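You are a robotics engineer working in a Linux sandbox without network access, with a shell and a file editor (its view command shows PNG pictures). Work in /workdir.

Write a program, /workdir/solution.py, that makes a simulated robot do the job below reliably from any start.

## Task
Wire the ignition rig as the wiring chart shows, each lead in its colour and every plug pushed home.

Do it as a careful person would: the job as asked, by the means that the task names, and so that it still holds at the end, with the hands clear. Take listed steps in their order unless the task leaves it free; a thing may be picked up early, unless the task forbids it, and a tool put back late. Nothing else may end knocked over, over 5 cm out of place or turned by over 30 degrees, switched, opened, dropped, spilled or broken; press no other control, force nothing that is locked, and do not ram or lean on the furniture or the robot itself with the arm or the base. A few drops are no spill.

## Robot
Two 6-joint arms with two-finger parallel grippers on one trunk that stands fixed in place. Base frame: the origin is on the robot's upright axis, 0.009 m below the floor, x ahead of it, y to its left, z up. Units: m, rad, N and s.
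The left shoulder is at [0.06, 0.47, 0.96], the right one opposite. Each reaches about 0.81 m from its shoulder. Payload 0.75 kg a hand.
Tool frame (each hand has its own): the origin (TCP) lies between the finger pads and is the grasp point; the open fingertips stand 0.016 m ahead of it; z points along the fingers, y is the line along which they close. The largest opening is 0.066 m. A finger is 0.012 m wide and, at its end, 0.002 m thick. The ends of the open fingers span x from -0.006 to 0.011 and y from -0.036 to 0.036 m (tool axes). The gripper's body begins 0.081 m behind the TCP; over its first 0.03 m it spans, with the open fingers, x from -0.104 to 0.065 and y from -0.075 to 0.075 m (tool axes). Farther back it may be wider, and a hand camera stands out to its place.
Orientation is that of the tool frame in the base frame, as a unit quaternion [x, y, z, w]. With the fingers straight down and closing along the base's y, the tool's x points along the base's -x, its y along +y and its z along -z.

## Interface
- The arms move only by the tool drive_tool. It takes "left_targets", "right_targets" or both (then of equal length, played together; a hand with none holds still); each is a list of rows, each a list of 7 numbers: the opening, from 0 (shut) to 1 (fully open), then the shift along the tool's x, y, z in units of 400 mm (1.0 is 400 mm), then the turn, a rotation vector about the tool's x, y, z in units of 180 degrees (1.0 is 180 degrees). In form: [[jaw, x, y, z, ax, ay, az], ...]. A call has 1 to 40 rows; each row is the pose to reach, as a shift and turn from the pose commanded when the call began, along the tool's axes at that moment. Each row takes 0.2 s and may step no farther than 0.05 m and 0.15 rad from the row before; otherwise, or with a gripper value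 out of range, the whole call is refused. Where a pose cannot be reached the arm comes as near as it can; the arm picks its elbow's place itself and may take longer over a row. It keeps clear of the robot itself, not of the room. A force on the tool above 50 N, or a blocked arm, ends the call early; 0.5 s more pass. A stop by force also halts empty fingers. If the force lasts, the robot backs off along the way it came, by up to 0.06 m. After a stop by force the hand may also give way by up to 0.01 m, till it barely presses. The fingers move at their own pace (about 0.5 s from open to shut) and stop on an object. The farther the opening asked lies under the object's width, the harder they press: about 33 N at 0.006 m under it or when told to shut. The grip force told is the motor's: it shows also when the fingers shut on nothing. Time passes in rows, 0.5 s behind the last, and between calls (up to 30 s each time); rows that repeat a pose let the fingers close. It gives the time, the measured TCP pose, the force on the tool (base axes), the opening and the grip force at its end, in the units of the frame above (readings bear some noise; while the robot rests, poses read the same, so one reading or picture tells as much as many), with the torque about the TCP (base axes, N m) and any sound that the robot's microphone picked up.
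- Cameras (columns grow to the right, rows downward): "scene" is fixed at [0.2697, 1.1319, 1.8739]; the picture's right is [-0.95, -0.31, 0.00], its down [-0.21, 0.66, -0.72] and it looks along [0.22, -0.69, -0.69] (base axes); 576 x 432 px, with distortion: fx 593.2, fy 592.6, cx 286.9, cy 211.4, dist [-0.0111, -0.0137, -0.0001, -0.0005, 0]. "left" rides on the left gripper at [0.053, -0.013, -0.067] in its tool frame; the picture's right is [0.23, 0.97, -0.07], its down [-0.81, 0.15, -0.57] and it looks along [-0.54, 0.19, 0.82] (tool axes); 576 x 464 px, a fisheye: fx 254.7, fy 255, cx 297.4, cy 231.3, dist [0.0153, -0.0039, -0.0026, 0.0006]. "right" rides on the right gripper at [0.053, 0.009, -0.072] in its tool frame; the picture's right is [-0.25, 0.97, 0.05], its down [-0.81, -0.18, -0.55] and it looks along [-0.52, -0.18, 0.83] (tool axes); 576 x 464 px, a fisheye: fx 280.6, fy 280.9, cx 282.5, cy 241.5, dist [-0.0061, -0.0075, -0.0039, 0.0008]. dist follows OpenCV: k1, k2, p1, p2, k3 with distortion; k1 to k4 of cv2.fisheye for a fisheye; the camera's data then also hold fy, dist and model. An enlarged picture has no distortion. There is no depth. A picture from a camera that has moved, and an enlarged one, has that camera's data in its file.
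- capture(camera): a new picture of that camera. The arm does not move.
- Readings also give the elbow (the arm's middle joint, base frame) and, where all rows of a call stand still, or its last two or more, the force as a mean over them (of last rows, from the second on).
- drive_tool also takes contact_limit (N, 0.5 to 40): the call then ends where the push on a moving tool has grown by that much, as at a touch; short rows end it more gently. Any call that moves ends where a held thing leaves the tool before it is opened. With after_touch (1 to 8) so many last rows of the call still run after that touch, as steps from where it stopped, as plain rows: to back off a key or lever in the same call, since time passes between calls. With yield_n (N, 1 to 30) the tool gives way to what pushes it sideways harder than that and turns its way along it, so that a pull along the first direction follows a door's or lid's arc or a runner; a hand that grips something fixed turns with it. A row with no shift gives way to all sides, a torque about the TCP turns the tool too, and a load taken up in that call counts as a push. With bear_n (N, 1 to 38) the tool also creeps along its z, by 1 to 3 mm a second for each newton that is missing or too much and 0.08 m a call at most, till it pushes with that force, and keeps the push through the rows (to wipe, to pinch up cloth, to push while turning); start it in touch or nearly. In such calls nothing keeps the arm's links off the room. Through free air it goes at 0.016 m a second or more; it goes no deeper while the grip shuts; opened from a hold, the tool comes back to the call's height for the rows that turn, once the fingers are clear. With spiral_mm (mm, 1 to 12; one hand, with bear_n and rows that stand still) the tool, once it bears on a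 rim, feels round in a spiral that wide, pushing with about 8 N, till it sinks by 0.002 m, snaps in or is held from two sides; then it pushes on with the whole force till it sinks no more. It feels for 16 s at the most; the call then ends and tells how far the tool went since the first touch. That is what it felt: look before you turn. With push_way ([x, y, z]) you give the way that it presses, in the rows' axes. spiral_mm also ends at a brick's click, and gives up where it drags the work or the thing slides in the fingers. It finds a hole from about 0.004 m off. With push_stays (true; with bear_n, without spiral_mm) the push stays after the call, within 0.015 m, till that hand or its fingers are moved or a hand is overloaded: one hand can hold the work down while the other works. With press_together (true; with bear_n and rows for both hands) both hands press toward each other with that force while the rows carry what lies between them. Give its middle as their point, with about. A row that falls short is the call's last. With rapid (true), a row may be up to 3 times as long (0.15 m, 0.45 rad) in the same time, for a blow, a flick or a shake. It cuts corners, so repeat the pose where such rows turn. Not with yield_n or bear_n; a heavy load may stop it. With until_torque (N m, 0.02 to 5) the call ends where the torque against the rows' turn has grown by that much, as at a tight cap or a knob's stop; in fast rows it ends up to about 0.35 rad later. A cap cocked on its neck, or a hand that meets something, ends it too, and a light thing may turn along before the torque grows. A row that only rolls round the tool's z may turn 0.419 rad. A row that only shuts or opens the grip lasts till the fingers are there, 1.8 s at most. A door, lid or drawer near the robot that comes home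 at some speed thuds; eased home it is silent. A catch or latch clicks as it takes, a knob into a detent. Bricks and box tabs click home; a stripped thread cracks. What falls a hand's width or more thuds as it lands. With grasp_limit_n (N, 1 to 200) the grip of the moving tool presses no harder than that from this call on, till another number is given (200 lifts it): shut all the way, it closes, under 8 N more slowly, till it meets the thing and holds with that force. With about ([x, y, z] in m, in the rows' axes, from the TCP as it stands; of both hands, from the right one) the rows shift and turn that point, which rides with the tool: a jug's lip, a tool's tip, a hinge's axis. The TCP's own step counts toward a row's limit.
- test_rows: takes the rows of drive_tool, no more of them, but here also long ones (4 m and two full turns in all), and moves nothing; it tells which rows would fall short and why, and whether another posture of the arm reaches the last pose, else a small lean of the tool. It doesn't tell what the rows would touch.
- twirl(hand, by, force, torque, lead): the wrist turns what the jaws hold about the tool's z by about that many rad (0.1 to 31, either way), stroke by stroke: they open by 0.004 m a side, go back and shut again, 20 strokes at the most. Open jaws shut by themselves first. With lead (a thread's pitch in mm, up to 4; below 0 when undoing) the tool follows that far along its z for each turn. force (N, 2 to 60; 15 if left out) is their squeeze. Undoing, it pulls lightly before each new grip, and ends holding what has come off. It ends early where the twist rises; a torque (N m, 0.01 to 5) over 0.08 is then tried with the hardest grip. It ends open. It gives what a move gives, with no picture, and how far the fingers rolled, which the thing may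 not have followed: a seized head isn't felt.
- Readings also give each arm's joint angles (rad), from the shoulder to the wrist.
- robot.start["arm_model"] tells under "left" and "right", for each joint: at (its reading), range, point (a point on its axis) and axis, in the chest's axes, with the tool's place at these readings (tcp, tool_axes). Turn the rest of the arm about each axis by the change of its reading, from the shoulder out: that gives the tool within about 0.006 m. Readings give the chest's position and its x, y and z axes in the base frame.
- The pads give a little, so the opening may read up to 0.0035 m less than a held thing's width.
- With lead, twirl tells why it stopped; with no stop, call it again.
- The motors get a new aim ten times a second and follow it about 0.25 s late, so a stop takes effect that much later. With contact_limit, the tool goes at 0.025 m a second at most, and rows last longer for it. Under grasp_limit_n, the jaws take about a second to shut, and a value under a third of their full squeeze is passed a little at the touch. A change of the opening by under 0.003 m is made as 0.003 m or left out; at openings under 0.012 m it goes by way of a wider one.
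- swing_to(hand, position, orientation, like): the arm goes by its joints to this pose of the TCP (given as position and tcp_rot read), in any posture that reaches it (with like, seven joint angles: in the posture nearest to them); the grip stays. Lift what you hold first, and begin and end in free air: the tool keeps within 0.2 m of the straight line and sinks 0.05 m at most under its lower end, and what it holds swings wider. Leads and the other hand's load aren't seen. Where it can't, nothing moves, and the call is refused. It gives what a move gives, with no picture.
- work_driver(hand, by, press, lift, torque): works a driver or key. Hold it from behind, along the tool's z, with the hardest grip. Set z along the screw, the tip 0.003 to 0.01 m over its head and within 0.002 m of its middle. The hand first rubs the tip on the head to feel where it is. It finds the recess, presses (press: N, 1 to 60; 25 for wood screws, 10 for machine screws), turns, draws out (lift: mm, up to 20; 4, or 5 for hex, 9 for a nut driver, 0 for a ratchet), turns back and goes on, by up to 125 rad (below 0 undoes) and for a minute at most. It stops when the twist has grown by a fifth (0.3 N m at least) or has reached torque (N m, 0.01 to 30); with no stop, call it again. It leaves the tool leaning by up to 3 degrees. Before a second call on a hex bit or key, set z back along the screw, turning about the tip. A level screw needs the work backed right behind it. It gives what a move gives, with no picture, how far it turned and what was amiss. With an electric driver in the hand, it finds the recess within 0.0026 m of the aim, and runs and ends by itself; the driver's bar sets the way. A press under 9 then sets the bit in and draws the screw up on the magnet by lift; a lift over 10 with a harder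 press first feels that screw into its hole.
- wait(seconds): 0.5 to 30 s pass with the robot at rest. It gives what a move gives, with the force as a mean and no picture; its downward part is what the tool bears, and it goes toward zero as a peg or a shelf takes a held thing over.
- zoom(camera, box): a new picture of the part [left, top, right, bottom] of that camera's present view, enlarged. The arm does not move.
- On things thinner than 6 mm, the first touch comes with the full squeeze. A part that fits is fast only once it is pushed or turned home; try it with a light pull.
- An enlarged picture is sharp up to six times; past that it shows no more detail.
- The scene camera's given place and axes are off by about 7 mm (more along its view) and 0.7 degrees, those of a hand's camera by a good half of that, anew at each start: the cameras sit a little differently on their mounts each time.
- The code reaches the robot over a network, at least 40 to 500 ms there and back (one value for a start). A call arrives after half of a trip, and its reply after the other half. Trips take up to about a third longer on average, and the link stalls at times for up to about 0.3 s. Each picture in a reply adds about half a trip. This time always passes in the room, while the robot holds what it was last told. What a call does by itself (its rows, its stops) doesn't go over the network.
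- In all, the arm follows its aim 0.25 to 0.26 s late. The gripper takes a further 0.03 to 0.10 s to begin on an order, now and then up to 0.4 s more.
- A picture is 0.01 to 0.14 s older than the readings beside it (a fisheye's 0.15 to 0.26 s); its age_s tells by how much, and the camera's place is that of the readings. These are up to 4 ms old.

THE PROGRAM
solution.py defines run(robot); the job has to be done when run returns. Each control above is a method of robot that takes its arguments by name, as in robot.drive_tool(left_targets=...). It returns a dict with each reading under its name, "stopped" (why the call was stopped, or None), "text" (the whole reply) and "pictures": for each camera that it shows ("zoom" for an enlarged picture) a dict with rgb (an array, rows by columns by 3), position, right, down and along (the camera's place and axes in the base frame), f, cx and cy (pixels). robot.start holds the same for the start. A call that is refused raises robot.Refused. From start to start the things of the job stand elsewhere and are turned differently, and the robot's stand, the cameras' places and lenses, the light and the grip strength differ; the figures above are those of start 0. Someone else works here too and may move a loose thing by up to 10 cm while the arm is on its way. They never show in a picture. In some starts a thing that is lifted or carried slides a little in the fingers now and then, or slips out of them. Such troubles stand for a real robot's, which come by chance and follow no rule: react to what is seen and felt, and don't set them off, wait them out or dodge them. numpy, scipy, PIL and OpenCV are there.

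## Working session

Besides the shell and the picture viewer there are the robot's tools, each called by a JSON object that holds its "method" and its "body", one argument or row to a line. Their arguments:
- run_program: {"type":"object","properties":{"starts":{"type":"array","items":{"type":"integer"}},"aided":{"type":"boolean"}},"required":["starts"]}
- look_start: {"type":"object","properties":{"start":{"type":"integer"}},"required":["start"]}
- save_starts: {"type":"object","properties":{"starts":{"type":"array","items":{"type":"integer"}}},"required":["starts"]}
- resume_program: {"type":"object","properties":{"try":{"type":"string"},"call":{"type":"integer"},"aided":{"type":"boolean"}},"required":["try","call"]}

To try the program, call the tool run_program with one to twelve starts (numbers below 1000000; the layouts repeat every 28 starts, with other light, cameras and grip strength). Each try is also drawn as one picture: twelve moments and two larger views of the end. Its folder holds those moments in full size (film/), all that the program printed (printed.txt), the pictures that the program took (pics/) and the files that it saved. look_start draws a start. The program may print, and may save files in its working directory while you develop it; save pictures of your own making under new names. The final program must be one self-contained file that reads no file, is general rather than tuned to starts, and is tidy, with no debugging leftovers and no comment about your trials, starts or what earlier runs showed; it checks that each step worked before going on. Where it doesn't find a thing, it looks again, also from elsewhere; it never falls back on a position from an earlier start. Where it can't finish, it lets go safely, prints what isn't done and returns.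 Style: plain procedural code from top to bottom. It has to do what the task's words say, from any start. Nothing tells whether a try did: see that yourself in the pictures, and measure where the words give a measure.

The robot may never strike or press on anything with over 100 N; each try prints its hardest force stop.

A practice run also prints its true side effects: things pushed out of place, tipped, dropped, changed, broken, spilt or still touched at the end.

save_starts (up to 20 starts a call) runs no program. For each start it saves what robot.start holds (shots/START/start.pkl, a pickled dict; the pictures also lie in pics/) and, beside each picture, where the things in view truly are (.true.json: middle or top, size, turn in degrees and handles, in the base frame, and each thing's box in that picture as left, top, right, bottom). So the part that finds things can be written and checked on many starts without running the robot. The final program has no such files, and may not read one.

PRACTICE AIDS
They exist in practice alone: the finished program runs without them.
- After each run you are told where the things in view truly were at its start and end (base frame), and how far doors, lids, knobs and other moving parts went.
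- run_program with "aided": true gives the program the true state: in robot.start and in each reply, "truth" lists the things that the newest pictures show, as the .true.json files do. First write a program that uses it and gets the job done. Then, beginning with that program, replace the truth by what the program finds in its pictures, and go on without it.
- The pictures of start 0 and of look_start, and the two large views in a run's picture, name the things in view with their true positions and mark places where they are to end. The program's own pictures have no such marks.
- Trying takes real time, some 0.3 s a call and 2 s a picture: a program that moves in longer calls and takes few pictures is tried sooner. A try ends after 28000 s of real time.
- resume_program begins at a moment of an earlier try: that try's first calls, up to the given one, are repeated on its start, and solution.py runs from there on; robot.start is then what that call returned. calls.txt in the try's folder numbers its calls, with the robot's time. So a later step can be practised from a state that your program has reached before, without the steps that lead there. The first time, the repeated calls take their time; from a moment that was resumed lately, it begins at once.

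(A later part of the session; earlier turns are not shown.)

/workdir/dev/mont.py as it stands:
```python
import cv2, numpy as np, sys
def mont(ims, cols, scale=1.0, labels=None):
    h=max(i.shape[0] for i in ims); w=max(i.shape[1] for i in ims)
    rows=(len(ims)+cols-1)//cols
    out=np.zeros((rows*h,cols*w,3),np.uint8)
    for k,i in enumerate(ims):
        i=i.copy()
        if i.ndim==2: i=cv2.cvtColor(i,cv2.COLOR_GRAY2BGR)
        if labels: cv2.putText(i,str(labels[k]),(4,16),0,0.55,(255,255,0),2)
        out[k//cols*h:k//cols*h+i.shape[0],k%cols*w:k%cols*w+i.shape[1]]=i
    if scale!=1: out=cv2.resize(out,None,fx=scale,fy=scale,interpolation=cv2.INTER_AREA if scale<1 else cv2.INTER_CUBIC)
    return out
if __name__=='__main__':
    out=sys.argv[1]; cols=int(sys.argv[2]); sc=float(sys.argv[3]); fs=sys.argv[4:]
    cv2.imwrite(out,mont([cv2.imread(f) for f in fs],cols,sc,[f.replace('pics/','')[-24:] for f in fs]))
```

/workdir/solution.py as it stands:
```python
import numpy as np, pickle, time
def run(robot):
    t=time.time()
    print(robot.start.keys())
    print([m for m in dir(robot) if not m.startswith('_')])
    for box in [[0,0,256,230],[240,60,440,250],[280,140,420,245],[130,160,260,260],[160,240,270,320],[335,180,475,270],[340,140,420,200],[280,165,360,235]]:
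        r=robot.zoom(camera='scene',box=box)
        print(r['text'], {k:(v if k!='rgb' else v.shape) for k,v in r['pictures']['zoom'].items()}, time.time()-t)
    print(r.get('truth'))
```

```bash
cd /workdir; ls -R runs/003_start7; cut -c1-900 runs/003_start7/printed.txt | head -40; cat runs/003_start7/calls.txt; python3 dev/mont.py v/a.png 3 1 runs/003_start7/pics/*zoom.png
```

```text
runs/003_start7:
calls.txt
film
film.png
pics
printed.txt
solution.py

runs/003_start7/film:
00_0s.png
01_0s.png
02_0s.png
03_0s.png
04_0s.png
05_0s.png
06_3s.png
07_3s.png
08_3s.png
09_3s.png
10_3s.png
11_3s.png

runs/003_start7/pics:
000_left.json
000_left.png
000_right.json
000_right.png
000_scene.json
000_scene.png
001_zoom.json
001_zoom.png
002_zoom.json
002_zoom.png
003_zoom.json
003_zoom.png
004_zoom.json
004_zoom.png
005_zoom.json
005_zoom.png
006_zoom.json
006_zoom.png
007_zoom.json
007_zoom.png
008_zoom.json
008_zoom.png
dict_keys(['stopped', 'text', 'time_s', 'left_position', 'left_tcp_rot', 'left_wrist_force', 'left_torque', 'left_opening', 'left_finger_force', 'left_joint angles', 'left_elbow', 'right_position', 'right_tcp_rot', 'right_wrist_force', 'right_torque', 'right_opening', 'right_finger_force', 'right_joint angles', 'right_elbow', 'chest position', 'chest axes', 'truth', 'pictures', 'arm_model'])
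['Refused', 'start']
1.87 times; it has an f, cx and cy of its own {'position': array([0.2227, 0.323 , 2.0001]), 'right': array([-0.6463, -0.7631,  0.    ]), 'down': array([-0.7338,  0.6215, -0.2742]), 'along': array([ 0.2093, -0.1772, -0.9617]), 'f': 1101.1, 'cx': 551.6, 'cy': 414.0, 'age_s': 0.073, 'rgb': (435, 576, 3)} 0.46299099922180176
2.28 times; it has an f, cx and cy of its own {'position': array([0.2227, 0.323 , 2.0001]), 'right': array([-0.6463, -0.7631,  0.    ]), 'down': array([-0.7338,  0.6215, -0.2742]), 'along': array([ 0.2093, -0.1772, -0.9617]), 'f': 1341.6, 'cx': 170.4, 'cy': 363.6, 'age_s': 0.069, 'rgb': (435, 576, 3)} 0.9470813274383545
4.11 times; it has an f, cx and cy of its own {'position': array([0.2227, 0.323 , 2.0001]), 'right': array([-0.6463, -0.7631,  0.    ]), 'down': array([-0.7338,  0.6215, -0.2742]), 'along': array([ 0.2093, -0.1772, -0.9617]), 'f': 2413.4, 'cx': 35.8, 'cy': 325.3, 'age_s': 0.111, 'rgb': (435, 576, 3)} 1.5243985652923584
4.34 times; it has an f, cx and cy of its own {'position': array([0.2227, 0.323 , 2.0001]), 'right': array([-0.6463, -0.7631,  0.    ]), 'down': array([-0.7338,  0.6215, -0.2742]), 'along': array([ 0.2093, -0.1772, -0.9617]), 'f': 2550.7, 'cx': 695.6, 'cy': 255.5, 'age_s': 0.116, 'rgb': (435, 576, 3)} 1.9880318641662598
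5.23 times; it has an f, cx and cy of its own {'position': array([0.2227, 0.323 , 2.0001]), 'right': array([-0.6463, -0.7631,  0.    ]), 'down': array([-0.7338,  0.6215, -0.2742]), 'along': array([ 0.2093, -0.1772, -0.9617]), 'f': 3070.5, 'cx': 673.7, 'cy': -103.4, 'age_s': 0.065, 'rgb': (435, 576, 3)} 2.4334323406219482
4.10 times; it has an f, cx and cy of its own {'position': array([0.2227, 0.323 , 2.0001]), 'right': array([-0.6463, -0.7631,  0.    ]), 'down': array([-0.7338,  0.6215, -0.2742]), 'along': array([ 0.2093, -0.1772, -0.9617]), 'f': 2410.6, 'cx': -190.3, 'cy': 191.8, 'age_s': 0.107, 'rgb': (435, 576, 3)} 2.888533353805542
7.19 times; it has an f, cx and cy of its own {'position': array([0.2227, 0.323 , 2.0001]), 'right': array([-0.6463, -0.7631,  0.    ]), 'down': array([-0.7338,  0.6215, -0.2742]), 'along': array([ 0.2093, -0.1772, -0.9617]), 'f': 4223.4, 'cx': -369.2, 'cy': 568.1, 'age_s': 0.093, 'rgb': (435, 576, 3)} 3.3825392723083496
6.22 times; it has an f, cx and cy of its own {'position': array([0.2227, 0.323 , 2.0001]), 'right': array([-0.6463, -0.7631,  0.    ]), 'down': array([-0.7338,  0.6215, -0.2742]), 'along': array([ 0.2093, -0.1772, -0.9617]), 'f': 3653.3, 'cx': 93.2, 'cy': 333.9, 'age_s': 0.088, 'rgb': (435, 576, 3)} 3.854370355606079
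[{'name': 'red plug lead', 'centre': [0.65, 0.286, 0.743], 'corners': [[0.666, 0.2, 0.749], [0.676, 0.349, 0.742], [0.638, 0.355, 0.742], [0.615, 0.208, 0.746]], 'top_z': 0.749}, {'name': 'short black plug', 'centre': [0.613, 0.187, 0.747], 'size': [0.015, 0.015, 0.045], 'yaw': 77.0, 'tilt': 91, 'foot_top_z': [0.739, 0.755]}, {'name': 'long black plug', 'centre': [0.663, 0.174, 0.749], 'size': [0.02, 0.02, 0.056], 'yaw': 56.0, 'tilt': 90, 'foot_top_z': [0.739, 0.759]}, {'name': 'red plug lead', 'centre': [0.643, 0.276, 0.75], 'corners': [[0.709, 0.294, 0.749], [0.689, 0.327, 0.749], [0.556, 0.259, 0.748], [0.587, 0.209, 0.752]], 'top_z': 0.753}, {'name': 'short black plug', 'centre': [0.537, 0.249, 0.747], 'size': [0.015, 0.015, 0.045], 'yaw': -142.0, 'tilt': 86, 'foot_top_z': [0.738, 0.756]}, {'name': 'long black plug', 'centre': [0.565, 0.195, 0.749], 'size': [0.02, 0.02, 0.056], 'yaw'
1 0.1 s zoom
2 0.5 s zoom
3 0.8 s zoom
4 1.1 s zoom
5 1.4 s zoom
6 1.8 s zoom
7 2.1 s zoom
8 2.4 s zoom
```

View /workdir/v/a.png

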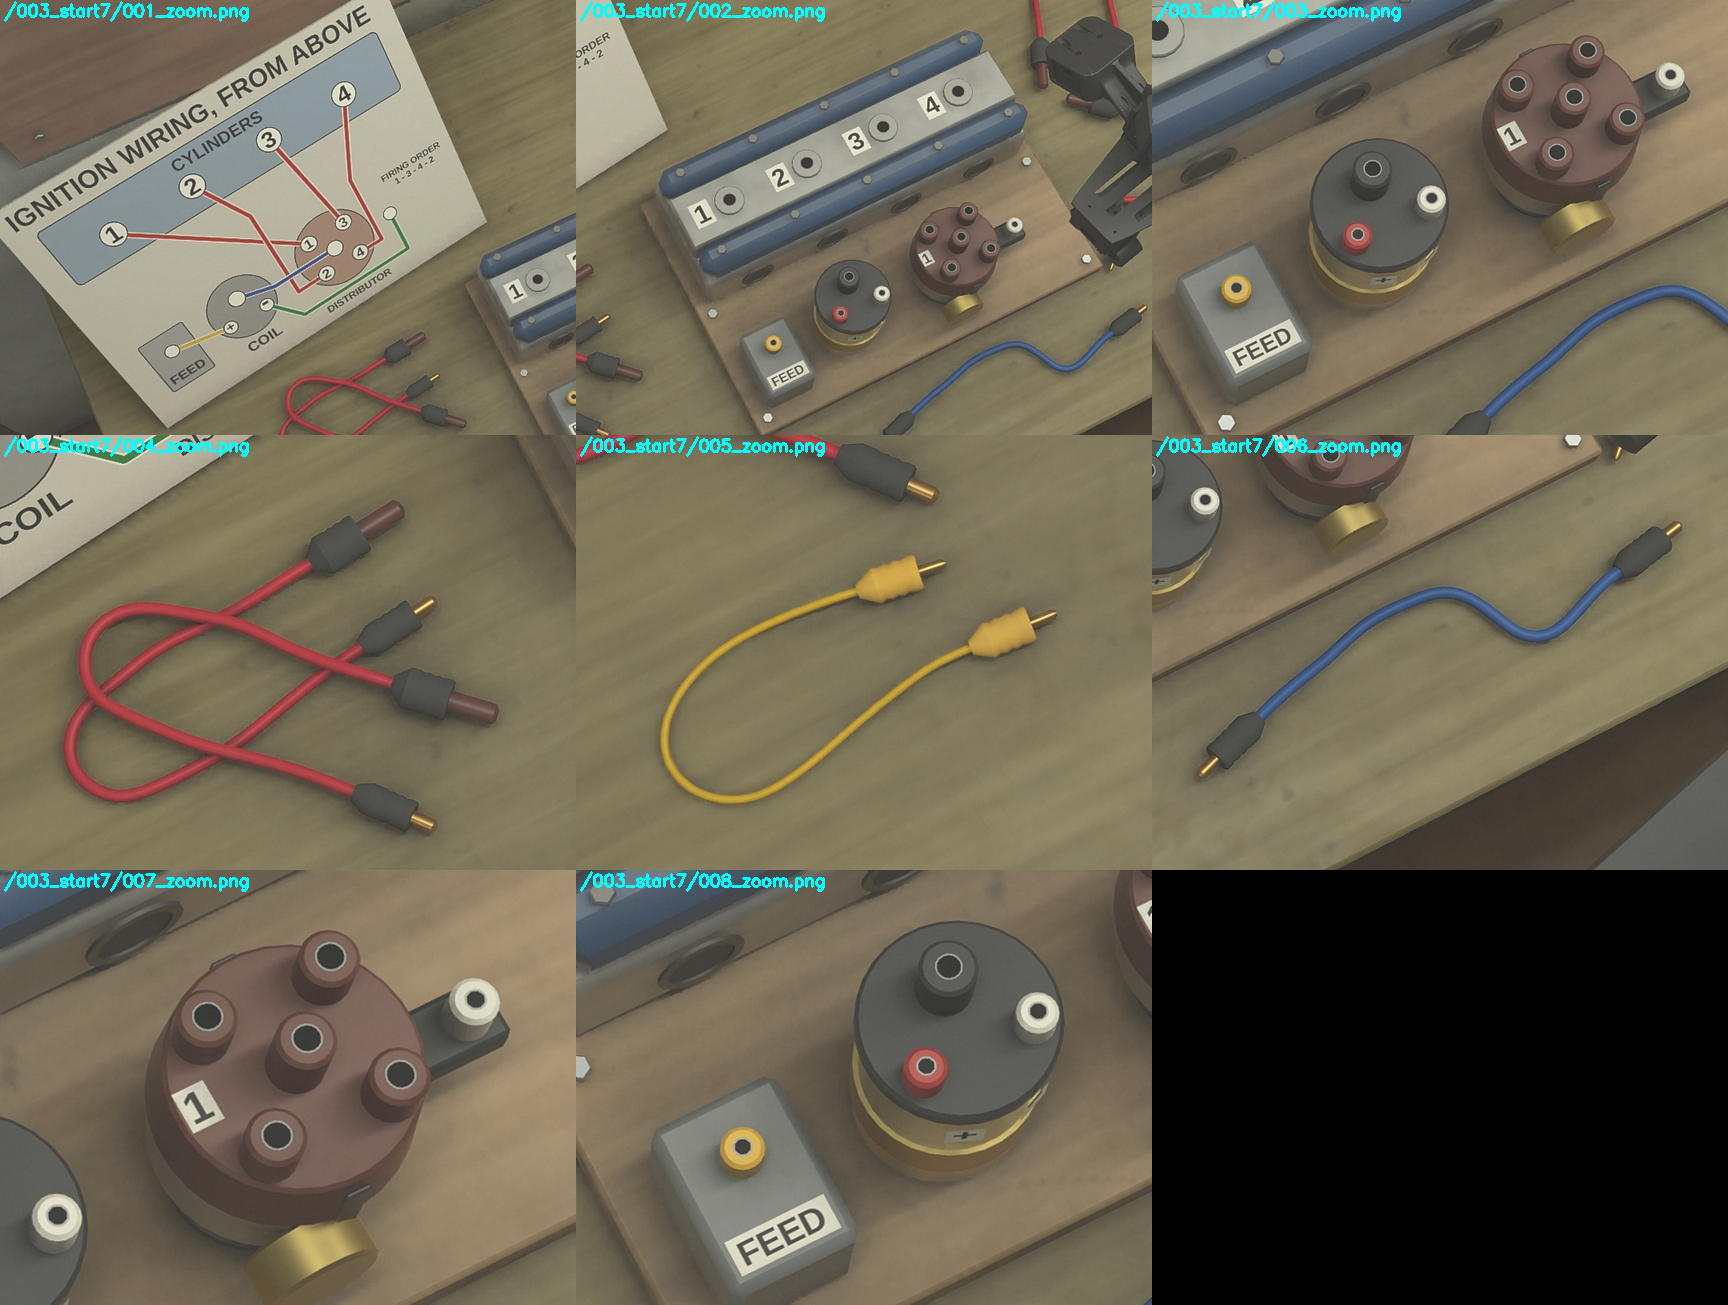

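```bash
cd /workdir; pip list 2>/dev/null | head -50; which gcc g++ cc; cat > dev/charts.py <<'E'
import pickle, numpy as np, cv2, os, sys
sys.path.insert(0,'dev')
from mont import mont
ims=[];ls=[]
for s in sorted(map(int,os.listdir('shots'))):
    d=pickle.load(open(f'shots/{s}/start.pkl','rb'))
    p=d['pictures']['scene']
    # top-down ortho at z=0.85
    X,Y=np.meshgrid(np.linspace(1.15,0.1,420),np.linspace(0.65,-0.65,520),indexing='ij')
    P=np.stack([X,Y,np.full_like(X,0.75)],-1)-p['position']
    x=P@p['right']/(P@p['along']);y=P@p['down']/(P@p['along'])
    im=cv2.remap(p['rgb'][...,::-1].copy(),(x*p['f']+p['cx']).astype('f4'),(y*p['fy']+p['cy']).astype('f4'),cv2.INTER_CUBIC)
    ims.append(im);ls.append(s)
    print(s,p['position'],p['f'],d['left_position'],d['right_position'])
for k in range(3):
    cv2.imwrite(f'v/t{k}.png',mont(ims[k*12:k*12+12],4,0.9,ls[k*12:k*12+12]))
E
python3 dev/charts.py
```

```text
0 [0.2697 1.1319 1.8739] 593.2 [0.2951, 0.197, 1.1206] [0.2845, -0.0452, 1.0454]
1 [ 0.2239 -0.2092  1.8814] 451.7 [0.356, 0.3119, 1.0424] [0.2828, -0.0578, 1.0799]
2 [0.2015 0.17   1.9468] 470.6 [0.3365, 0.1079, 1.0163] [0.324, -0.1408, 1.0167]
3 [ 0.2634 -0.0831  1.9487] 452.7 [0.352, 0.3305, 1.0805] [0.2853, -0.0374, 1.0393]
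4 [ 0.1543 -0.0108  1.8977] 483.5 [0.3974, 0.4529, 1.1221] [0.2865, -0.0216, 1.0674]
5 [ 0.0435 -0.1492  1.919 ] 451.1 [0.3162, 0.1605, 1.0871] [0.3363, -0.1058, 1.0131]
6 [0.028  0.1883 1.9042] 502.8 [0.3798, 0.2295, 1.0163] [0.2861, -0.0309, 1.0761]
7 [0.2227 0.323  2.0001] 587.3 [0.3213, 0.7229, 1.0518] [0.3205, -0.1473, 1.0553]
8 [0.1292 0.0044 1.9435] 543.7 [0.3279, 0.1321, 1.0019] [0.3275, -0.1306, 1.0016]
9 [ 0.2384 -0.2081  1.9298] 433.8 [0.3007, 0.1879, 1.1221] [0.3365, -0.1039, 1.0035]
10 [0.3311 1.0398 1.8062] 605.1 [0.2701, 0.1034, 1.076] [0.2712, -0.1007, 1.0757]
11 [ 0.302  -0.3803  1.8514] 434.6 [0.2807, 0.0719, 1.0765] [0.3122, -0.1658, 1.0426]
12 [0.2102 0.1161 1.9468] 418.1 [0.3099, 0.1722, 1.1127] [0.2736, -0.0922, 1.0793]
13 [0.2986 0.1384 1.9057] 442.1 [0.2693, 0.1078, 1.0778] [0.3376, -0.1012, 1.0323]
14 [0.0606 0.0478 1.9772] 505.3 [0.3011, 0.187, 1.0961] [0.3333, -0.114, 1.0473]
15 [0.1173 0.213  1.9424] 464.4 [0.376, 0.1809, 1.0099] [0.2769, -0.082, 1.0557]
16 [0.0559 0.0816 1.9181] 491.6 [0.4218, 0.3623, 1.065] [0.2846, -0.0407, 1.0408]
17 [ 0.3666 -0.3887  1.8593] 429.4 [0.3297, 0.1283, 1.0166] [0.3208, -0.148, 1.0172]
18 [0.2965 0.0132 1.9624] 426.9 [0.3191, 0.2723, 1.12] [0.3453, -0.0667, 1.0194]
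19 [-0.0214  0.3154  1.9209] 535.8 [0.3222, 0.2679, 1.103] [0.3509, -0.0153, 1.0096]
20 [0.2214 0.3779 1.8951] 569.5 [0.3171, 0.1583, 1.0718] [0.3396, -0.093, 1.0093]
21 [0.0128 0.3008 1.8992] 517.3 [0.3037, 0.1823, 1.1] [0.3398, -0.0921, 1.0056]
22 [ 0.1652 -0.8279  1.1394] 605.1 [0.3966, 0.4104, 1.1216] [0.2875, 0.0052, 1.0485]
23 [0.094  0.9654 1.0904] 585.5 [0.3516, 0.2264, 1.0355] [0.3382, -0.0969, 1.0138]
24 [0.0315 0.0801 1.9074] 552.5 [0.3193, 0.1525, 1.0614] [0.3277, -0.1311, 1.0509]
25 [ 0.1094 -0.0167  1.9209] 501.5 [0.3292, 0.1292, 1.0047] [0.2775, -0.0797, 1.0611]
26 [ 0.061  -0.1771  1.9018] 529.0 [0.3431, 0.0808, 1.015] [0.3553, -0.2196, 1.0492]
27 [ 0.2562 -0.3551  1.8172] 426.4 [0.3081, 0.1745, 1.0663] [0.2682, -0.1064, 1.0671]
28 [0.2647 0.2454 1.9804] 471.2 [0.346, 0.2351, 1.0218] [0.3436, -0.076, 1.02]
29 [ 0.2558 -0.1841  1.8955] 468.2 [0.349, 0.3472, 1.083] [0.3494, -0.0372, 1.0181]
30 [0.289  0.2914 1.933 ] 481.8 [0.3256, 0.139, 1.0167] [0.3741, -0.1851, 1.0166]
31 [0.2584 0.0259 1.9676] 463.1 [0.3098, 0.2816, 1.1036] [0.3496, -0.0333, 1.0054]
56 [0.1916 0.2161 1.9693] 526.2 [0.3624, 0.2087, 1.0487] [0.3356, -0.107, 1.0203]
57 [ 0.2445 -0.0094  1.9335] 477.7 [0.2837, 0.2134, 1.1303] [0.283, -0.0539, 1.0684]
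84 [0.292  0.277  1.9794] 441.9 [0.2827, 0.2148, 1.1517] [0.2791, -0.072, 1.0456]
85 [ 0.2879 -0.1609  1.9073] 445.8 [0.3317, 0.2565, 1.1009] [0.3495, -0.0382, 1.0181]which: no gcc in (/usr/local/sbin:/usr/local/bin:/usr/sbin:/usr/bin:/sbin:/bin)
which: no g++ in (/usr/local/sbin:/usr/local/bin:/usr/sbin:/usr/bin:/sbin:/bin)
which: no cc in (/usr/local/sbin:/usr/local/bin:/usr/sbin:/usr/bin:/sbin:/bin)
```

View /workdir/v/t0.png

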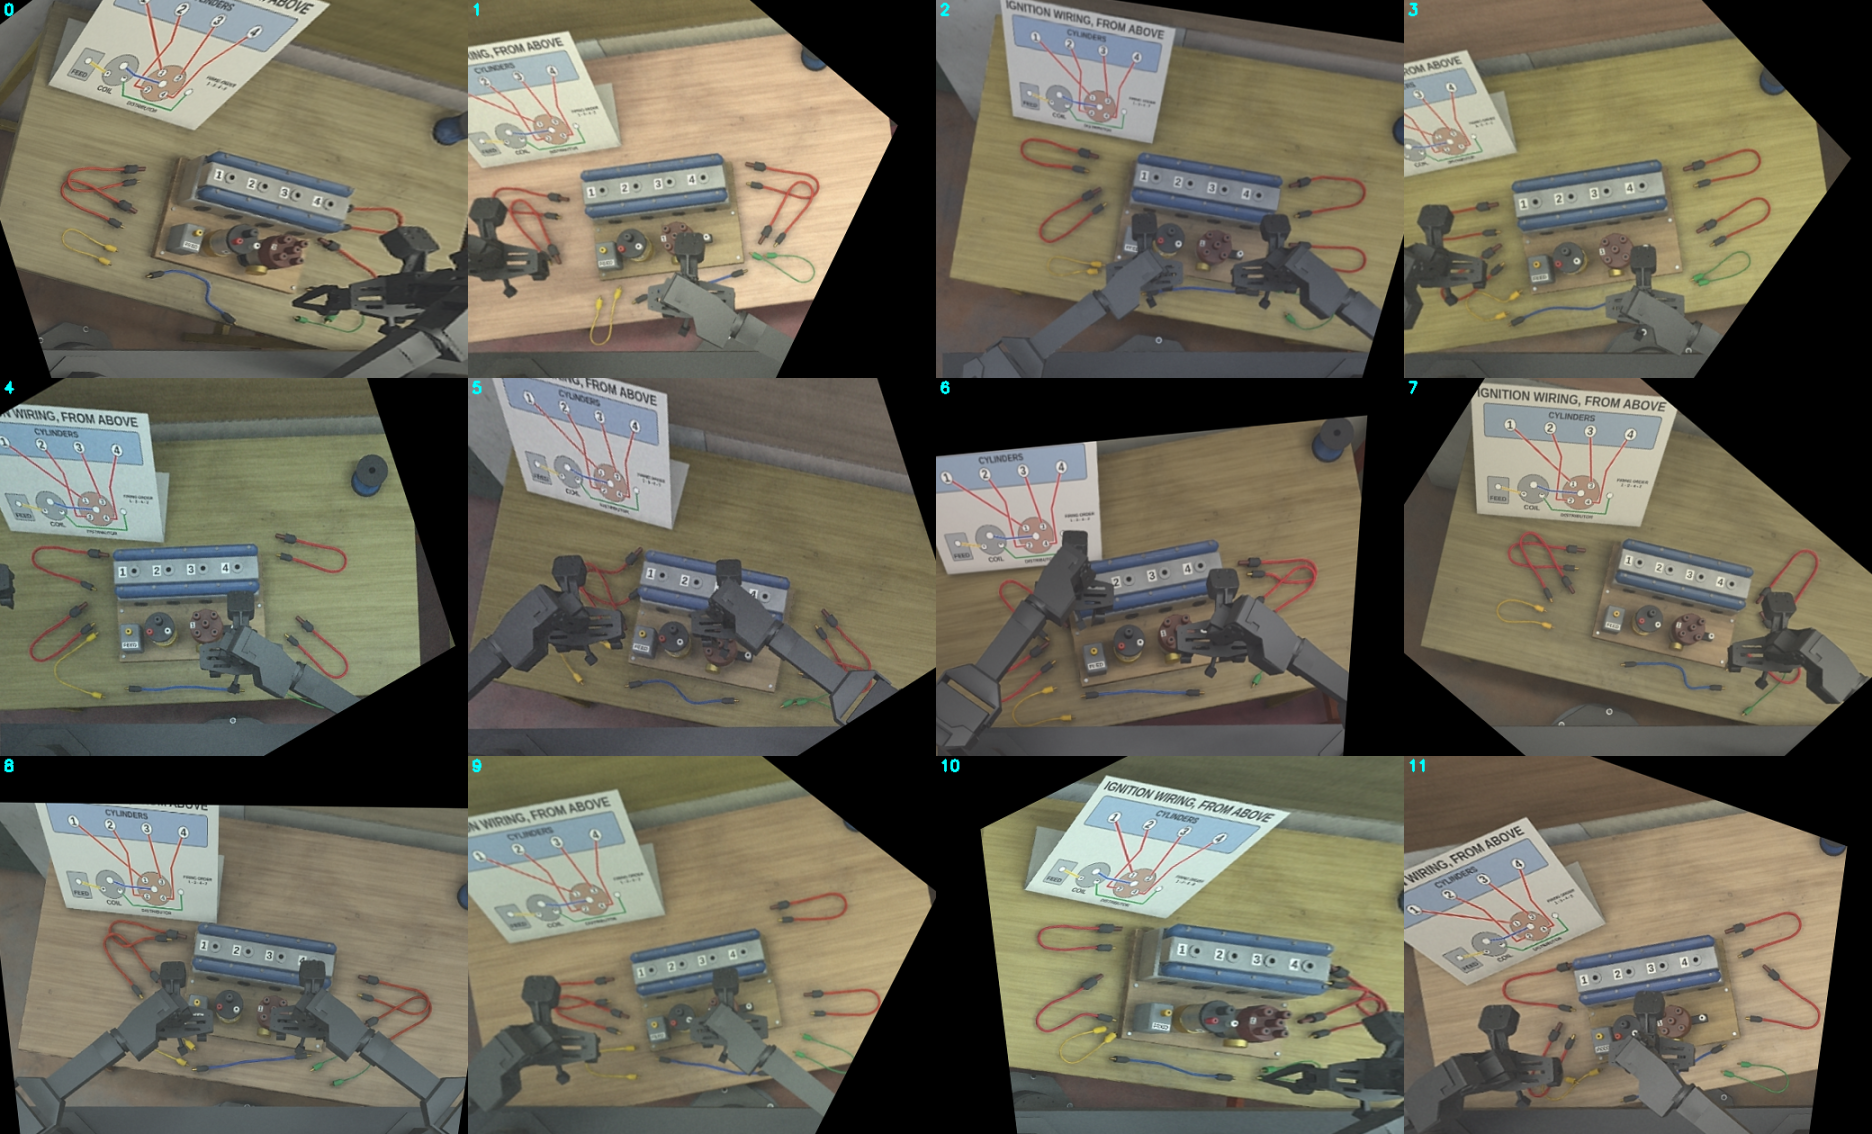

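View /workdir/v/t1.png

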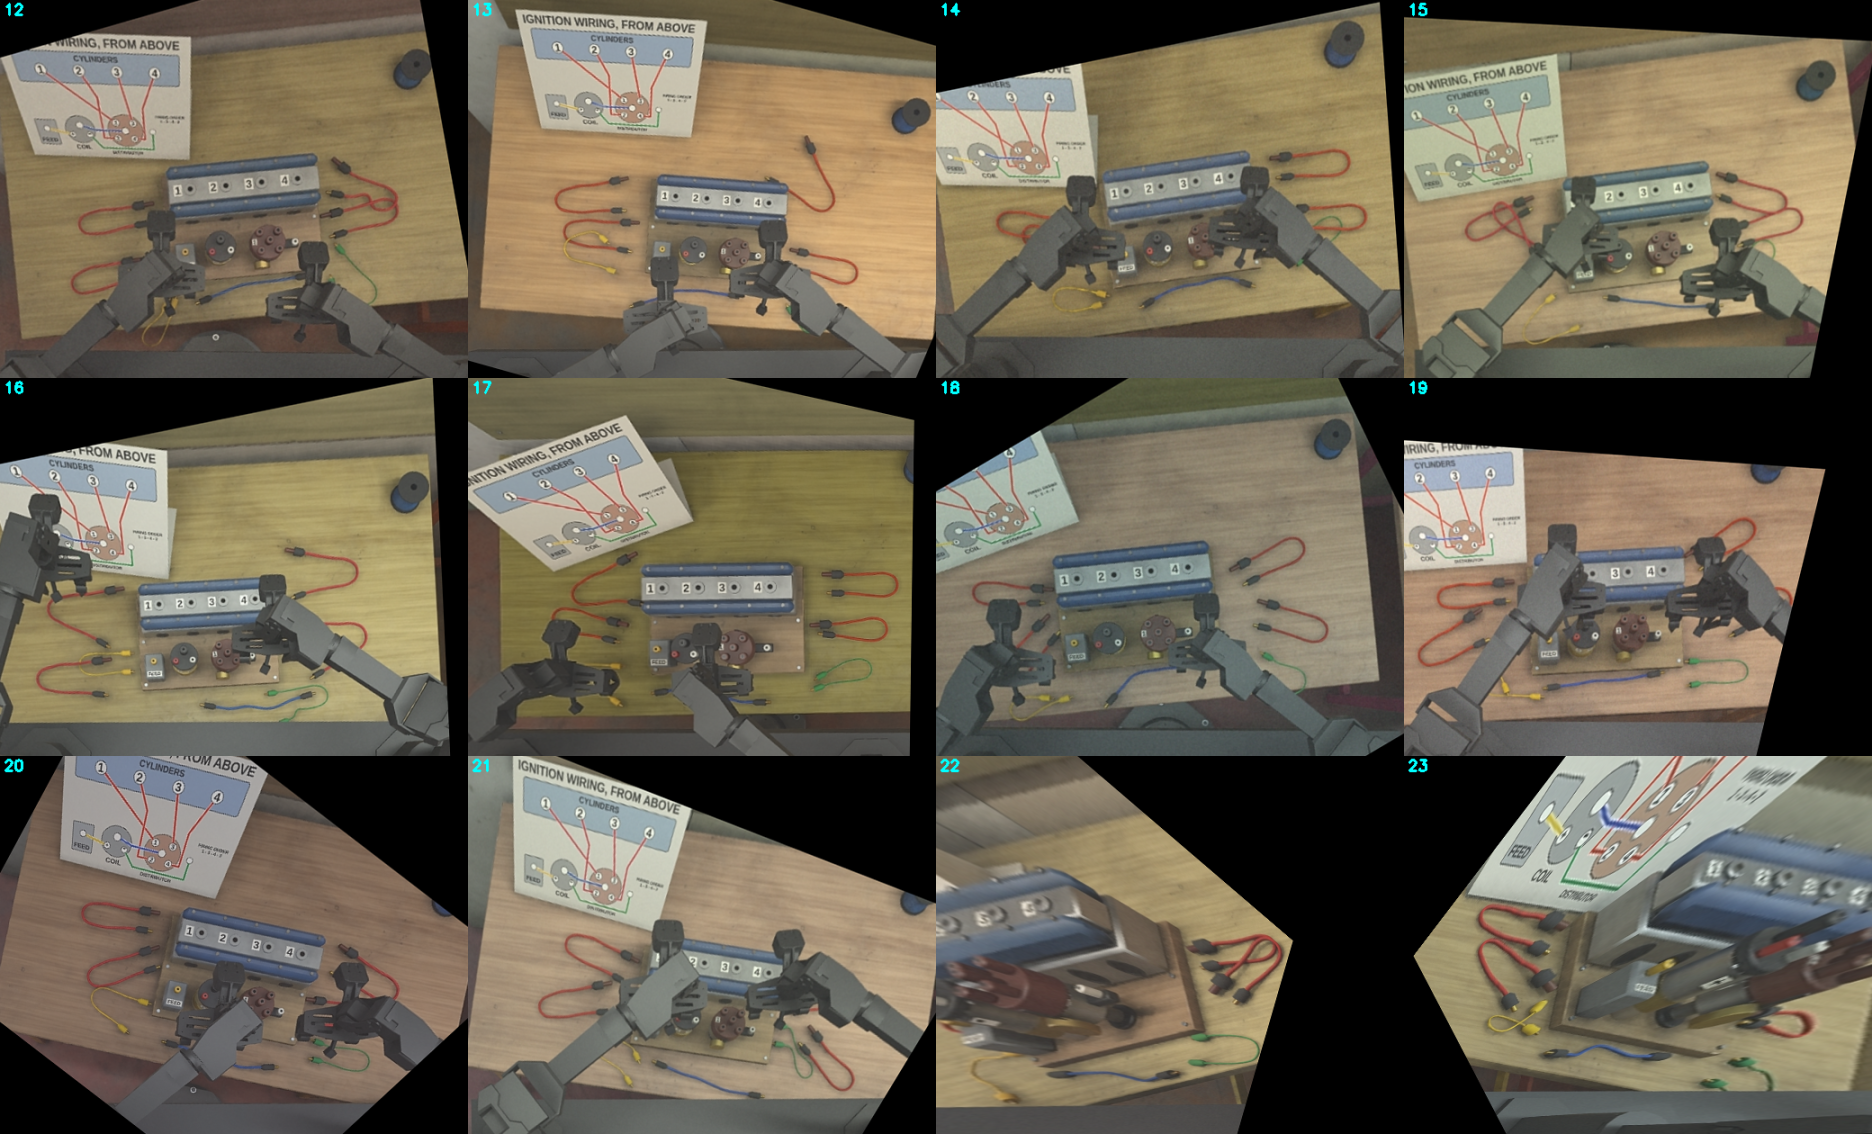

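```bash
cd /workdir; python3 dev/mont.py v/a.png 3 1 shots/{22,23}/pics/000_scene.png shots/22/pics/000_right.png shots/8/pics/000_{left,right}.png shots/2/pics/000_right.png; python3 - <<'E'
import pickle, numpy as np, os, json
from scipy.spatial.transform import Rotation as R
np.set_printoptions(precision=3,suppress=True,linewidth=200)
for s in sorted(map(int,os.listdir('shots')))[::2]:
    d=pickle.load(open(f'shots/{s}/start.pkl','rb'))
    o=f'{s:3d}'
    for h in('left','right'):
        p=d['pictures'][h]; Rm=R.from_quat(d[h+'_tcp_rot']).as_matrix()
        o+=f" {Rm.T@(p['position']-d[h+'_position'])} {Rm.T@p['along']} {p['f']} {p['model'][0]} {p['rgb'].shape[:2]}"
    sz={}
    for t in json.load(open(f'shots/{s}/pics/000_scene.true.json'))['things']:
        if 'size' in t: sz[t['name'][:5]]=t['size'][1:]; z=t['foot_top_z'][0]
    print(o,sz,z)
E
```

```text
  0 [ 0.053 -0.013 -0.067] [-0.543  0.191  0.818] 254.7 f (464, 576) [ 0.053  0.008 -0.072] [-0.524 -0.18   0.832] 280.6 f (464, 576) {'short': [0.017, 0.049], 'long ': [0.022, 0.06]} 0.749
  2 [ 0.047 -0.01  -0.069] [-0.519  0.186  0.834] 253.5 f (464, 576) [ 0.05   0.015 -0.072] [-0.553 -0.088  0.828] 279.1 f (464, 576) {'short': [0.017, 0.049], 'long ': [0.022, 0.06]} 0.744
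  4 [ 0.054 -0.018 -0.068] [-0.561  0.132  0.817] 285.5 f (464, 576) [ 0.046  0.017 -0.068] [-0.635 -0.185  0.75 ] 286.0 f (464, 576) {'short': [0.017, 0.05], 'long ': [0.022, 0.061]} 0.732
  6 [ 0.054 -0.01  -0.067] [-0.651  0.114  0.75 ] 255.7 f (464, 576) [ 0.056  0.008 -0.071] [-0.585 -0.192  0.788] 267.5 f (464, 576) {'short': [0.017, 0.051], 'long ': [0.023, 0.063]} 0.741
  8 [ 0.049 -0.019 -0.069] [-0.533  0.152  0.832] 265.1 f (464, 576) [ 0.056  0.02  -0.072] [-0.52  -0.146  0.842] 265.9 f (464, 576) {'short': [0.016, 0.048], 'long ': [0.021, 0.059]} 0.731
 10 [ 0.05 -0.01 -0.07] [-0.533  0.141  0.834] 256.6 f (464, 576) [ 0.049  0.008 -0.072] [-0.535 -0.099  0.839] 258.6 f (464, 576) {'short': [0.017, 0.051], 'long ': [0.023, 0.063]} 0.743
 12 [ 0.055 -0.011 -0.068] [-0.608  0.223  0.762] 257.0 f (464, 576) [ 0.051  0.017 -0.073] [-0.575 -0.207  0.791] 246.0 f (464, 576) {'short': [0.017, 0.051], 'long ': [0.023, 0.063]} 0.733
 14 [ 0.053 -0.009 -0.068] [-0.602  0.196  0.774] 260.9 f (464, 576) [ 0.053  0.013 -0.067] [-0.549 -0.125  0.827] 265.9 f (464, 576) {'short': [0.017, 0.049], 'long ': [0.022, 0.06]} 0.748
 16 [ 0.054 -0.021 -0.07 ] [-0.529  0.124  0.84 ] 251.6 f (464, 576) [ 0.043  0.017 -0.067] [-0.589 -0.196  0.784] 264.1 f (464, 576) {'short': [0.016, 0.046], 'long ': [0.02, 0.057]} 0.741
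 18 [ 0.05  -0.014 -0.072] [-0.596  0.143  0.79 ] 269.1 f (464, 576) [ 0.05   0.008 -0.071] [-0.528 -0.082  0.845] 275.6 f (464, 576) {'short': [0.018, 0.052], 'long ': [0.023, 0.064]} 0.744
 20 [ 0.048 -0.009 -0.067] [-0.646  0.127  0.752] 268.9 f (464, 576) [ 0.047  0.017 -0.072] [-0.557 -0.215  0.802] 251.5 f (464, 576) {'short': [0.017, 0.049], 'long ': [0.022, 0.06]} 0.738
 22 [ 0.056 -0.011 -0.07 ] [-0.636  0.122  0.762] 265.9 f (464, 576) [ 0.047  0.007 -0.067] [-0.53  -0.133  0.837] 269.4 f (464, 576) {'short': [0.017, 0.051], 'long ': [0.023, 0.063]} 0.74
 24 [ 0.044 -0.016 -0.067] [-0.634  0.189  0.75 ] 251.7 f (464, 576) [ 0.048  0.008 -0.067] [-0.645 -0.149  0.75 ] 269.4 f (464, 576) {'short': [0.016, 0.048], 'long ': [0.021, 0.059]} 0.741
 26 [ 0.045 -0.012 -0.068] [-0.596  0.18   0.783] 266.9 f (464, 576) [ 0.055  0.01  -0.066] [-0.515 -0.2    0.834] 267.0 f (464, 576) {'short': [0.016, 0.047], 'long ': [0.021, 0.058]} 0.746
 28 [ 0.049 -0.012 -0.07 ] [-0.578  0.145  0.803] 253.7 f (464, 576) [ 0.051  0.008 -0.069] [-0.515 -0.128  0.847] 275.0 f (464, 576) {'short': [0.017, 0.049], 'long ': [0.022, 0.06]} 0.749
 30 [ 0.055 -0.012 -0.072] [-0.619  0.22   0.754] 273.1 f (464, 576) [ 0.058  0.008 -0.071] [-0.543 -0.103  0.833] 270.3 f (464, 576) {'short': [0.017, 0.049], 'long ': [0.022, 0.06]} 0.744
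 56 [ 0.055 -0.008 -0.072] [-0.521  0.164  0.838] 272.2 f (464, 576) [ 0.044  0.014 -0.069] [-0.52  -0.157  0.84 ] 268.8 f (464, 576) {'short': [0.017, 0.049], 'long ': [0.022, 0.06]} 0.749
 84 [ 0.053 -0.009 -0.069] [-0.615  0.164  0.771] 276.2 f (464, 576) [ 0.051  0.017 -0.066] [-0.561 -0.217  0.799] 281.2 f (464, 576) {'short': [0.017, 0.049], 'long ': [0.022, 0.06]} 0.749
```

View /workdir/v/a.png

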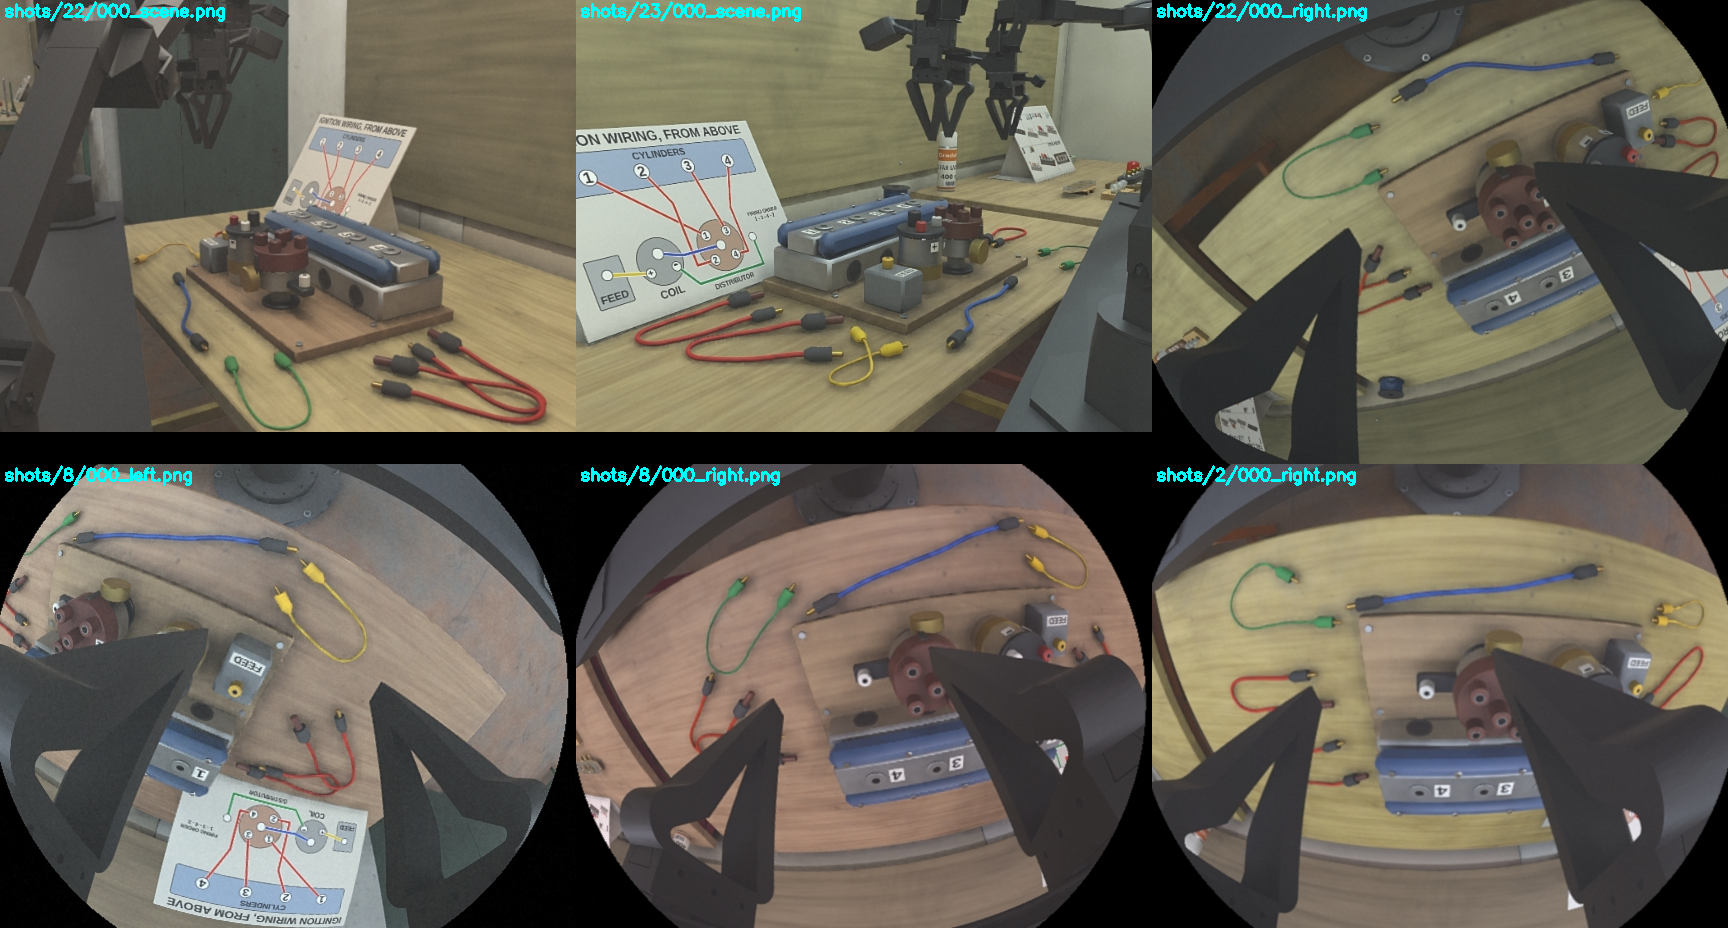

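```bash
cd /workdir; cat > dev/base0.py <<'E'
import numpy as np, pickle, time, cv2, os
from scipy.spatial.transform import Rotation as Rot
np.set_printoptions(precision=4,suppress=True,linewidth=200)
SIDE={'left':-1.0,'right':1.0}
SH={'left':np.array([.06,.47,.96]),'right':np.array([.06,-.47,.96])}
L1,L2,L3,OFF=0.30585,0.3,0.1997,0.19595
LO=np.array([-3.05433,-1.81514,0.03491,-3.05433,-1.8326,-3.05433]);HI=np.array([3.05433,1.22173,3.10669,3.05433,2.19911,3.05433])
def rx(a): return Rot.from_rotvec([a,0,0]).as_matrix()
def ry(a): return Rot.from_rotvec([0,a,0]).as_matrix()
def rz(a): return Rot.from_rotvec([0,0,a]).as_matrix()
def pose(R,p):
    T=np.eye(4);T[:3,:3]=R;T[:3,3]=p;return T
def inv(T): return pose(T[:3,:3].T,-T[:3,:3].T@T[:3,3])
def unit(v): v=np.asarray(v,float);return v/np.linalg.norm(v)
def fk(h,q):
    s=SIDE[h];A=rz(s*q[0])
    e=SH[h]+A@ry(q[1]+OFF)[:,2]*L1
    F=A@ry(q[1]+q[2]);w=e+F[:,2]*L2
    R=F@rz(s*q[3])@ry(q[4])@rz(s*q[5])
    return pose(R,w+R[:,2]*L3)
def ik(h,T,flip=False):
    s=SIDE[h];w=T[:3,3]-L3*T[:3,2]-SH[h];d=np.linalg.norm(w)
    if d>L1+L2-1e-3: return None
    az=np.arctan2(w[1],w[0]);el=np.arctan2(np.hypot(w[0],w[1]),w[2])
    a=np.arccos((L1*L1+d*d-L2*L2)/(2*L1*d));b=np.arccos((L2*L2+d*d-L1*L1)/(2*L2*d))
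    q1=el-a-OFF;q2=el+b-q1
    M=(rz(az)@ry(q1+q2)).T@T[:3,:3];g=-1 if flip else 1
    return np.array([s*az,q1,q2,s*np.arctan2(g*M[1,2],g*M[0,2]),g*np.arccos(np.clip(M[2,2],-1,1)),s*np.arctan2(g*M[2,1],-g*M[2,0])])
def read_T(r,h): return pose(Rot.from_quat(r[h+'_tcp_rot']).as_matrix(),r[h+'_position'])
def read_q(r,h): return np.array(r[h+'_joint angles'])[[0,1,3,4,5,6]]
def toolR(z,xhint):
    z=unit(z);x=unit(np.array(xhint,float)-z*(z@np.array(xhint,float)));return np.stack([x,np.cross(z,x),z],1)
S={}
LOG=[]
def log(*a):
    with open('log.txt','a') as f: print(*a,file=f)
def init(robot):
    S.update(robot=robot,r=robot.start,cmd={h:read_T(robot.start,h) for h in SIDE},jaw={h:1.0 for h in SIDE},n=0,t0=time.time())
def call(name,**k):
    t=time.time()
    r=getattr(S['robot'],name)(**k);S['n']+=1
    if 'left_position' in r: S['r']=r
    rec={a:b for a,b in r.items() if a!='pictures'}
    rec['pictures']={c:{a:b for a,b in p.items() if a!='rgb'} for c,p in r.get('pictures',{}).items()}
    rec.update(n=S['n'],name=name,args=k,cmd={h:S['cmd'][h].copy() for h in SIDE},last={a:b for a,b in S['r'].items() if a not in('pictures','truth','text')})
    LOG.append(rec)
    log(S['n'],name,'real %.1f'%(time.time()-t),'t',r.get('time_s'),'stopped',r.get('stopped'),list(r.get('pictures',{})))
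    return r
def dump(): pickle.dump(LOG,open('log.pkl','wb'))
def row(h,T,jaw):
    D=inv(S['cmd'][h])@T
    return [float(jaw)]+list(D[:3,3]/0.4)+list(Rot.from_matrix(D[:3,:3]).as_rotvec()/np.pi)
def line(A,B,step=.04,turn=.13):
    rv=Rot.from_matrix(A[:3,:3].T@B[:3,:3]).as_rotvec()
    n=max(1,int(np.ceil(max(np.linalg.norm(B[:3,3]-A[:3,3])/step,np.linalg.norm(rv)/turn))))
    return [pose(A[:3,:3]@Rot.from_rotvec(rv*k/n).as_matrix(),A[:3,3]+(B[:3,3]-A[:3,3])*k/n) for k in range(1,n+1)]
def drive(h,Ts,jaw=None,**k):
    if jaw is not None: S['jaw'][h]=jaw
    for i in range(0,len(Ts),40):
        part=Ts[i:i+40];rows=[row(h,T,S['jaw'][h]) for T in part];S['cmd'][h]=part[-1]
        r=call('drive_tool',**{h+'_targets':rows},**k)
        E=read_T(r,h)
        log('   err mm',(E[:3,3]-part[-1][:3,3])*1000,'deg',np.degrees(Rot.from_matrix(E[:3,:3]@part[-1][:3,:3].T).as_rotvec()).round(2),'F',r[h+'_wrist_force'],'open',r[h+'_opening'],r[h+'_finger_force'])
        if r['stopped']: log(r['text']);break
    return r
def move(h,T,jaw=None,step=.04,turn=.13,hold=0,**k):
    return drive(h,line(S['cmd'][h],T,step,turn)+[T]*hold,jaw,**k)
def cam_T(p): return pose(Rot.from_matrix(np.stack([p['right'],p['down'],p['along']],1)).as_matrix(),p['position'])
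def project(p,X,T=None):
    T=cam_T(p) if T is None else T
    c=(np.asarray(X,float)-T[:3,3])@T[:3,:3]
    r=np.hypot(c[...,0],c[...,1])+1e-12
    if p.get('model')=='fisheye':
        th=np.arctan2(r,c[...,2]);k=p['dist'];g=th*(1+k[0]*th**2+k[1]*th**4+k[2]*th**6+k[3]*th**8)/r
    elif 'dist' in p:
        k=p['dist'];t=r/c[...,2];g=(1+k[0]*t*t+k[1]*t**4)/c[...,2]
    else: g=1/c[...,2]
    return np.stack([c[...,0]*g*p['f']+p['cx'],c[...,1]*g*p.get('fy',p['f'])+p['cy']],-1)
def zoom_at(cam,p,X,half):
    u,v=project(p,X);H,W=(432,576) if cam=='scene' else (464,576)
    hv=half*H/W
    u=np.clip(u,half,W-half);v=np.clip(v,hv,H-hv)
    return call('zoom',camera=cam,box=[int(u-half),int(v-hv),int(u+half),int(v+hv)])
E
cat > dev/e1.py <<'E'
def run(robot):
    init(robot)
    log(os.getcwd(),os.listdir('.'),os.path.exists('/workdir/dev'),os.cpu_count())
    sc=robot.start['pictures']['scene']
    try:
        for h in SIDE: log(fk(h,read_q(robot.start,h))-read_T(robot.start,h), ik(h,read_T(robot.start,h))-read_q(robot.start,h))
        r=move('right',pose(toolR([0,0,-1],[-1,0,0]),[.4,-.3,1.0]))
        log(r['text'],r.keys())
        # left gripper seen side-on / face-on from the low scene camera
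        P=np.array([.36,.30,.93])
        v=unit((P-sc['position'])*[1,1,0])
        for k,x in enumerate([np.cross([0,0,1],v),-v,-np.cross([0,0,1],v)][::-1]):
            for jaw in (1.0,0.25):
                r=move('left',pose(toolR([0,0,-1],x),P),jaw=jaw,hold=2)
                z=zoom_at('scene',sc,P+[0,0,.05],100)
        log(z['text'],z.keys())
        r=call('capture',camera='left');log(r['text'],r.keys())
        for box in ([0,0,576,464],[100,80,476,384],[200,100,400,260],[0,150,200,310],[250,150,346,227]):
            r=call('zoom',camera='left',box=box);log(r['text'],LOG[-1]['pictures'],r['pictures']['zoom']['rgb'].shape)
        r=call('wait',seconds=10);log(r['text'])
        T=pose(toolR([0,0,-1],[-1,0,0]),[.4,.2,1.0])
        r=call('test_rows',left_targets=[row('left',T,1)]);log(r)
        r=call('swing_to',hand='left',position=list(T[:3,3]),orientation=list(Rot.from_matrix(T[:3,:3]).as_quat()));log(r['text'])
    finally: dump()
E
cat dev/base0.py dev/e1.py > solution.py
```

```text
(no output)
```

{"method": "run_program", "body": {
  "starts": [23]
}}

```text
start 23: the program ran to its end; ended at 33 s after 22 calls; force stops 0; side effects: none; picture: runs/004_start23/film.png
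truly, at the start (base frame, m): red plug lead middle [0.671, 0.366, 0.744]; short black plug middle [0.593, 0.283, 0.747], turned 33.0 degrees; long black plug middle [0.659, 0.25, 0.75], turned 96.0 degrees; red plug lead middle [0.563, 0.38, 0.744]; short black plug middle [0.448, 0.358, 0.747], turned -8.0 degrees; long black plug middle [0.502, 0.272, 0.75], turned 118.0 degrees; red plug lead middle [0.393, -0.402, 0.744]; short black plug middle [0.389, -0.295, 0.747], turned 40.0 degrees; long black plug middle [0.414, -0.293, 0.75], turned 133.0 degrees; red plug lead middle [0.596, -0.376, 0.744]; short black plug middle [0.548, -0.272, 0.747], turned 172.0 degrees; long black plug middle [0.645, -0.263, 0.75], turned 8.0 degrees; blue coil lead middle [0.316, 0.095, 0.744]; short black plug middle [0.311, 0.236, 0.748], turned -5.0 degrees; short black plug middle [0.3, -0.046, 0.748], turned 178.0 degrees; yellow wire middle [0.398, 0.359, 0.745]
truly, at the end (base frame, m): red plug lead middle [0.671, 0.366, 0.744]; short black plug middle [0.593, 0.283, 0.747], turned 33.0 degrees; long black plug middle [0.659, 0.25, 0.75], turned 96.0 degrees; red plug lead middle [0.563, 0.38, 0.744]; short black plug middle [0.448, 0.358, 0.747], turned -8.0 degrees; long black plug middle [0.502, 0.272, 0.75], turned 118.0 degrees; red plug lead middle [0.393, -0.402, 0.744]; short black plug middle [0.389, -0.295, 0.747], turned 40.0 degrees; long black plug middle [0.414, -0.293, 0.75], turned 133.0 degrees; red plug lead middle [0.596, -0.376, 0.744]; short black plug middle [0.548, -0.272, 0.747], turned 172.0 degrees; long black plug middle [0.645, -0.263, 0.75], turned 8.0 degrees; blue coil lead middle [0.316, 0.095, 0.744]; short black plug middle [0.311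, 0.236, 0.748], turned -5.0 degrees; short black plug middle [0.3, -0.046, 0.748], turned 178.0 degrees; yellow wire middle [0.398, 0.359, 0.745]
```

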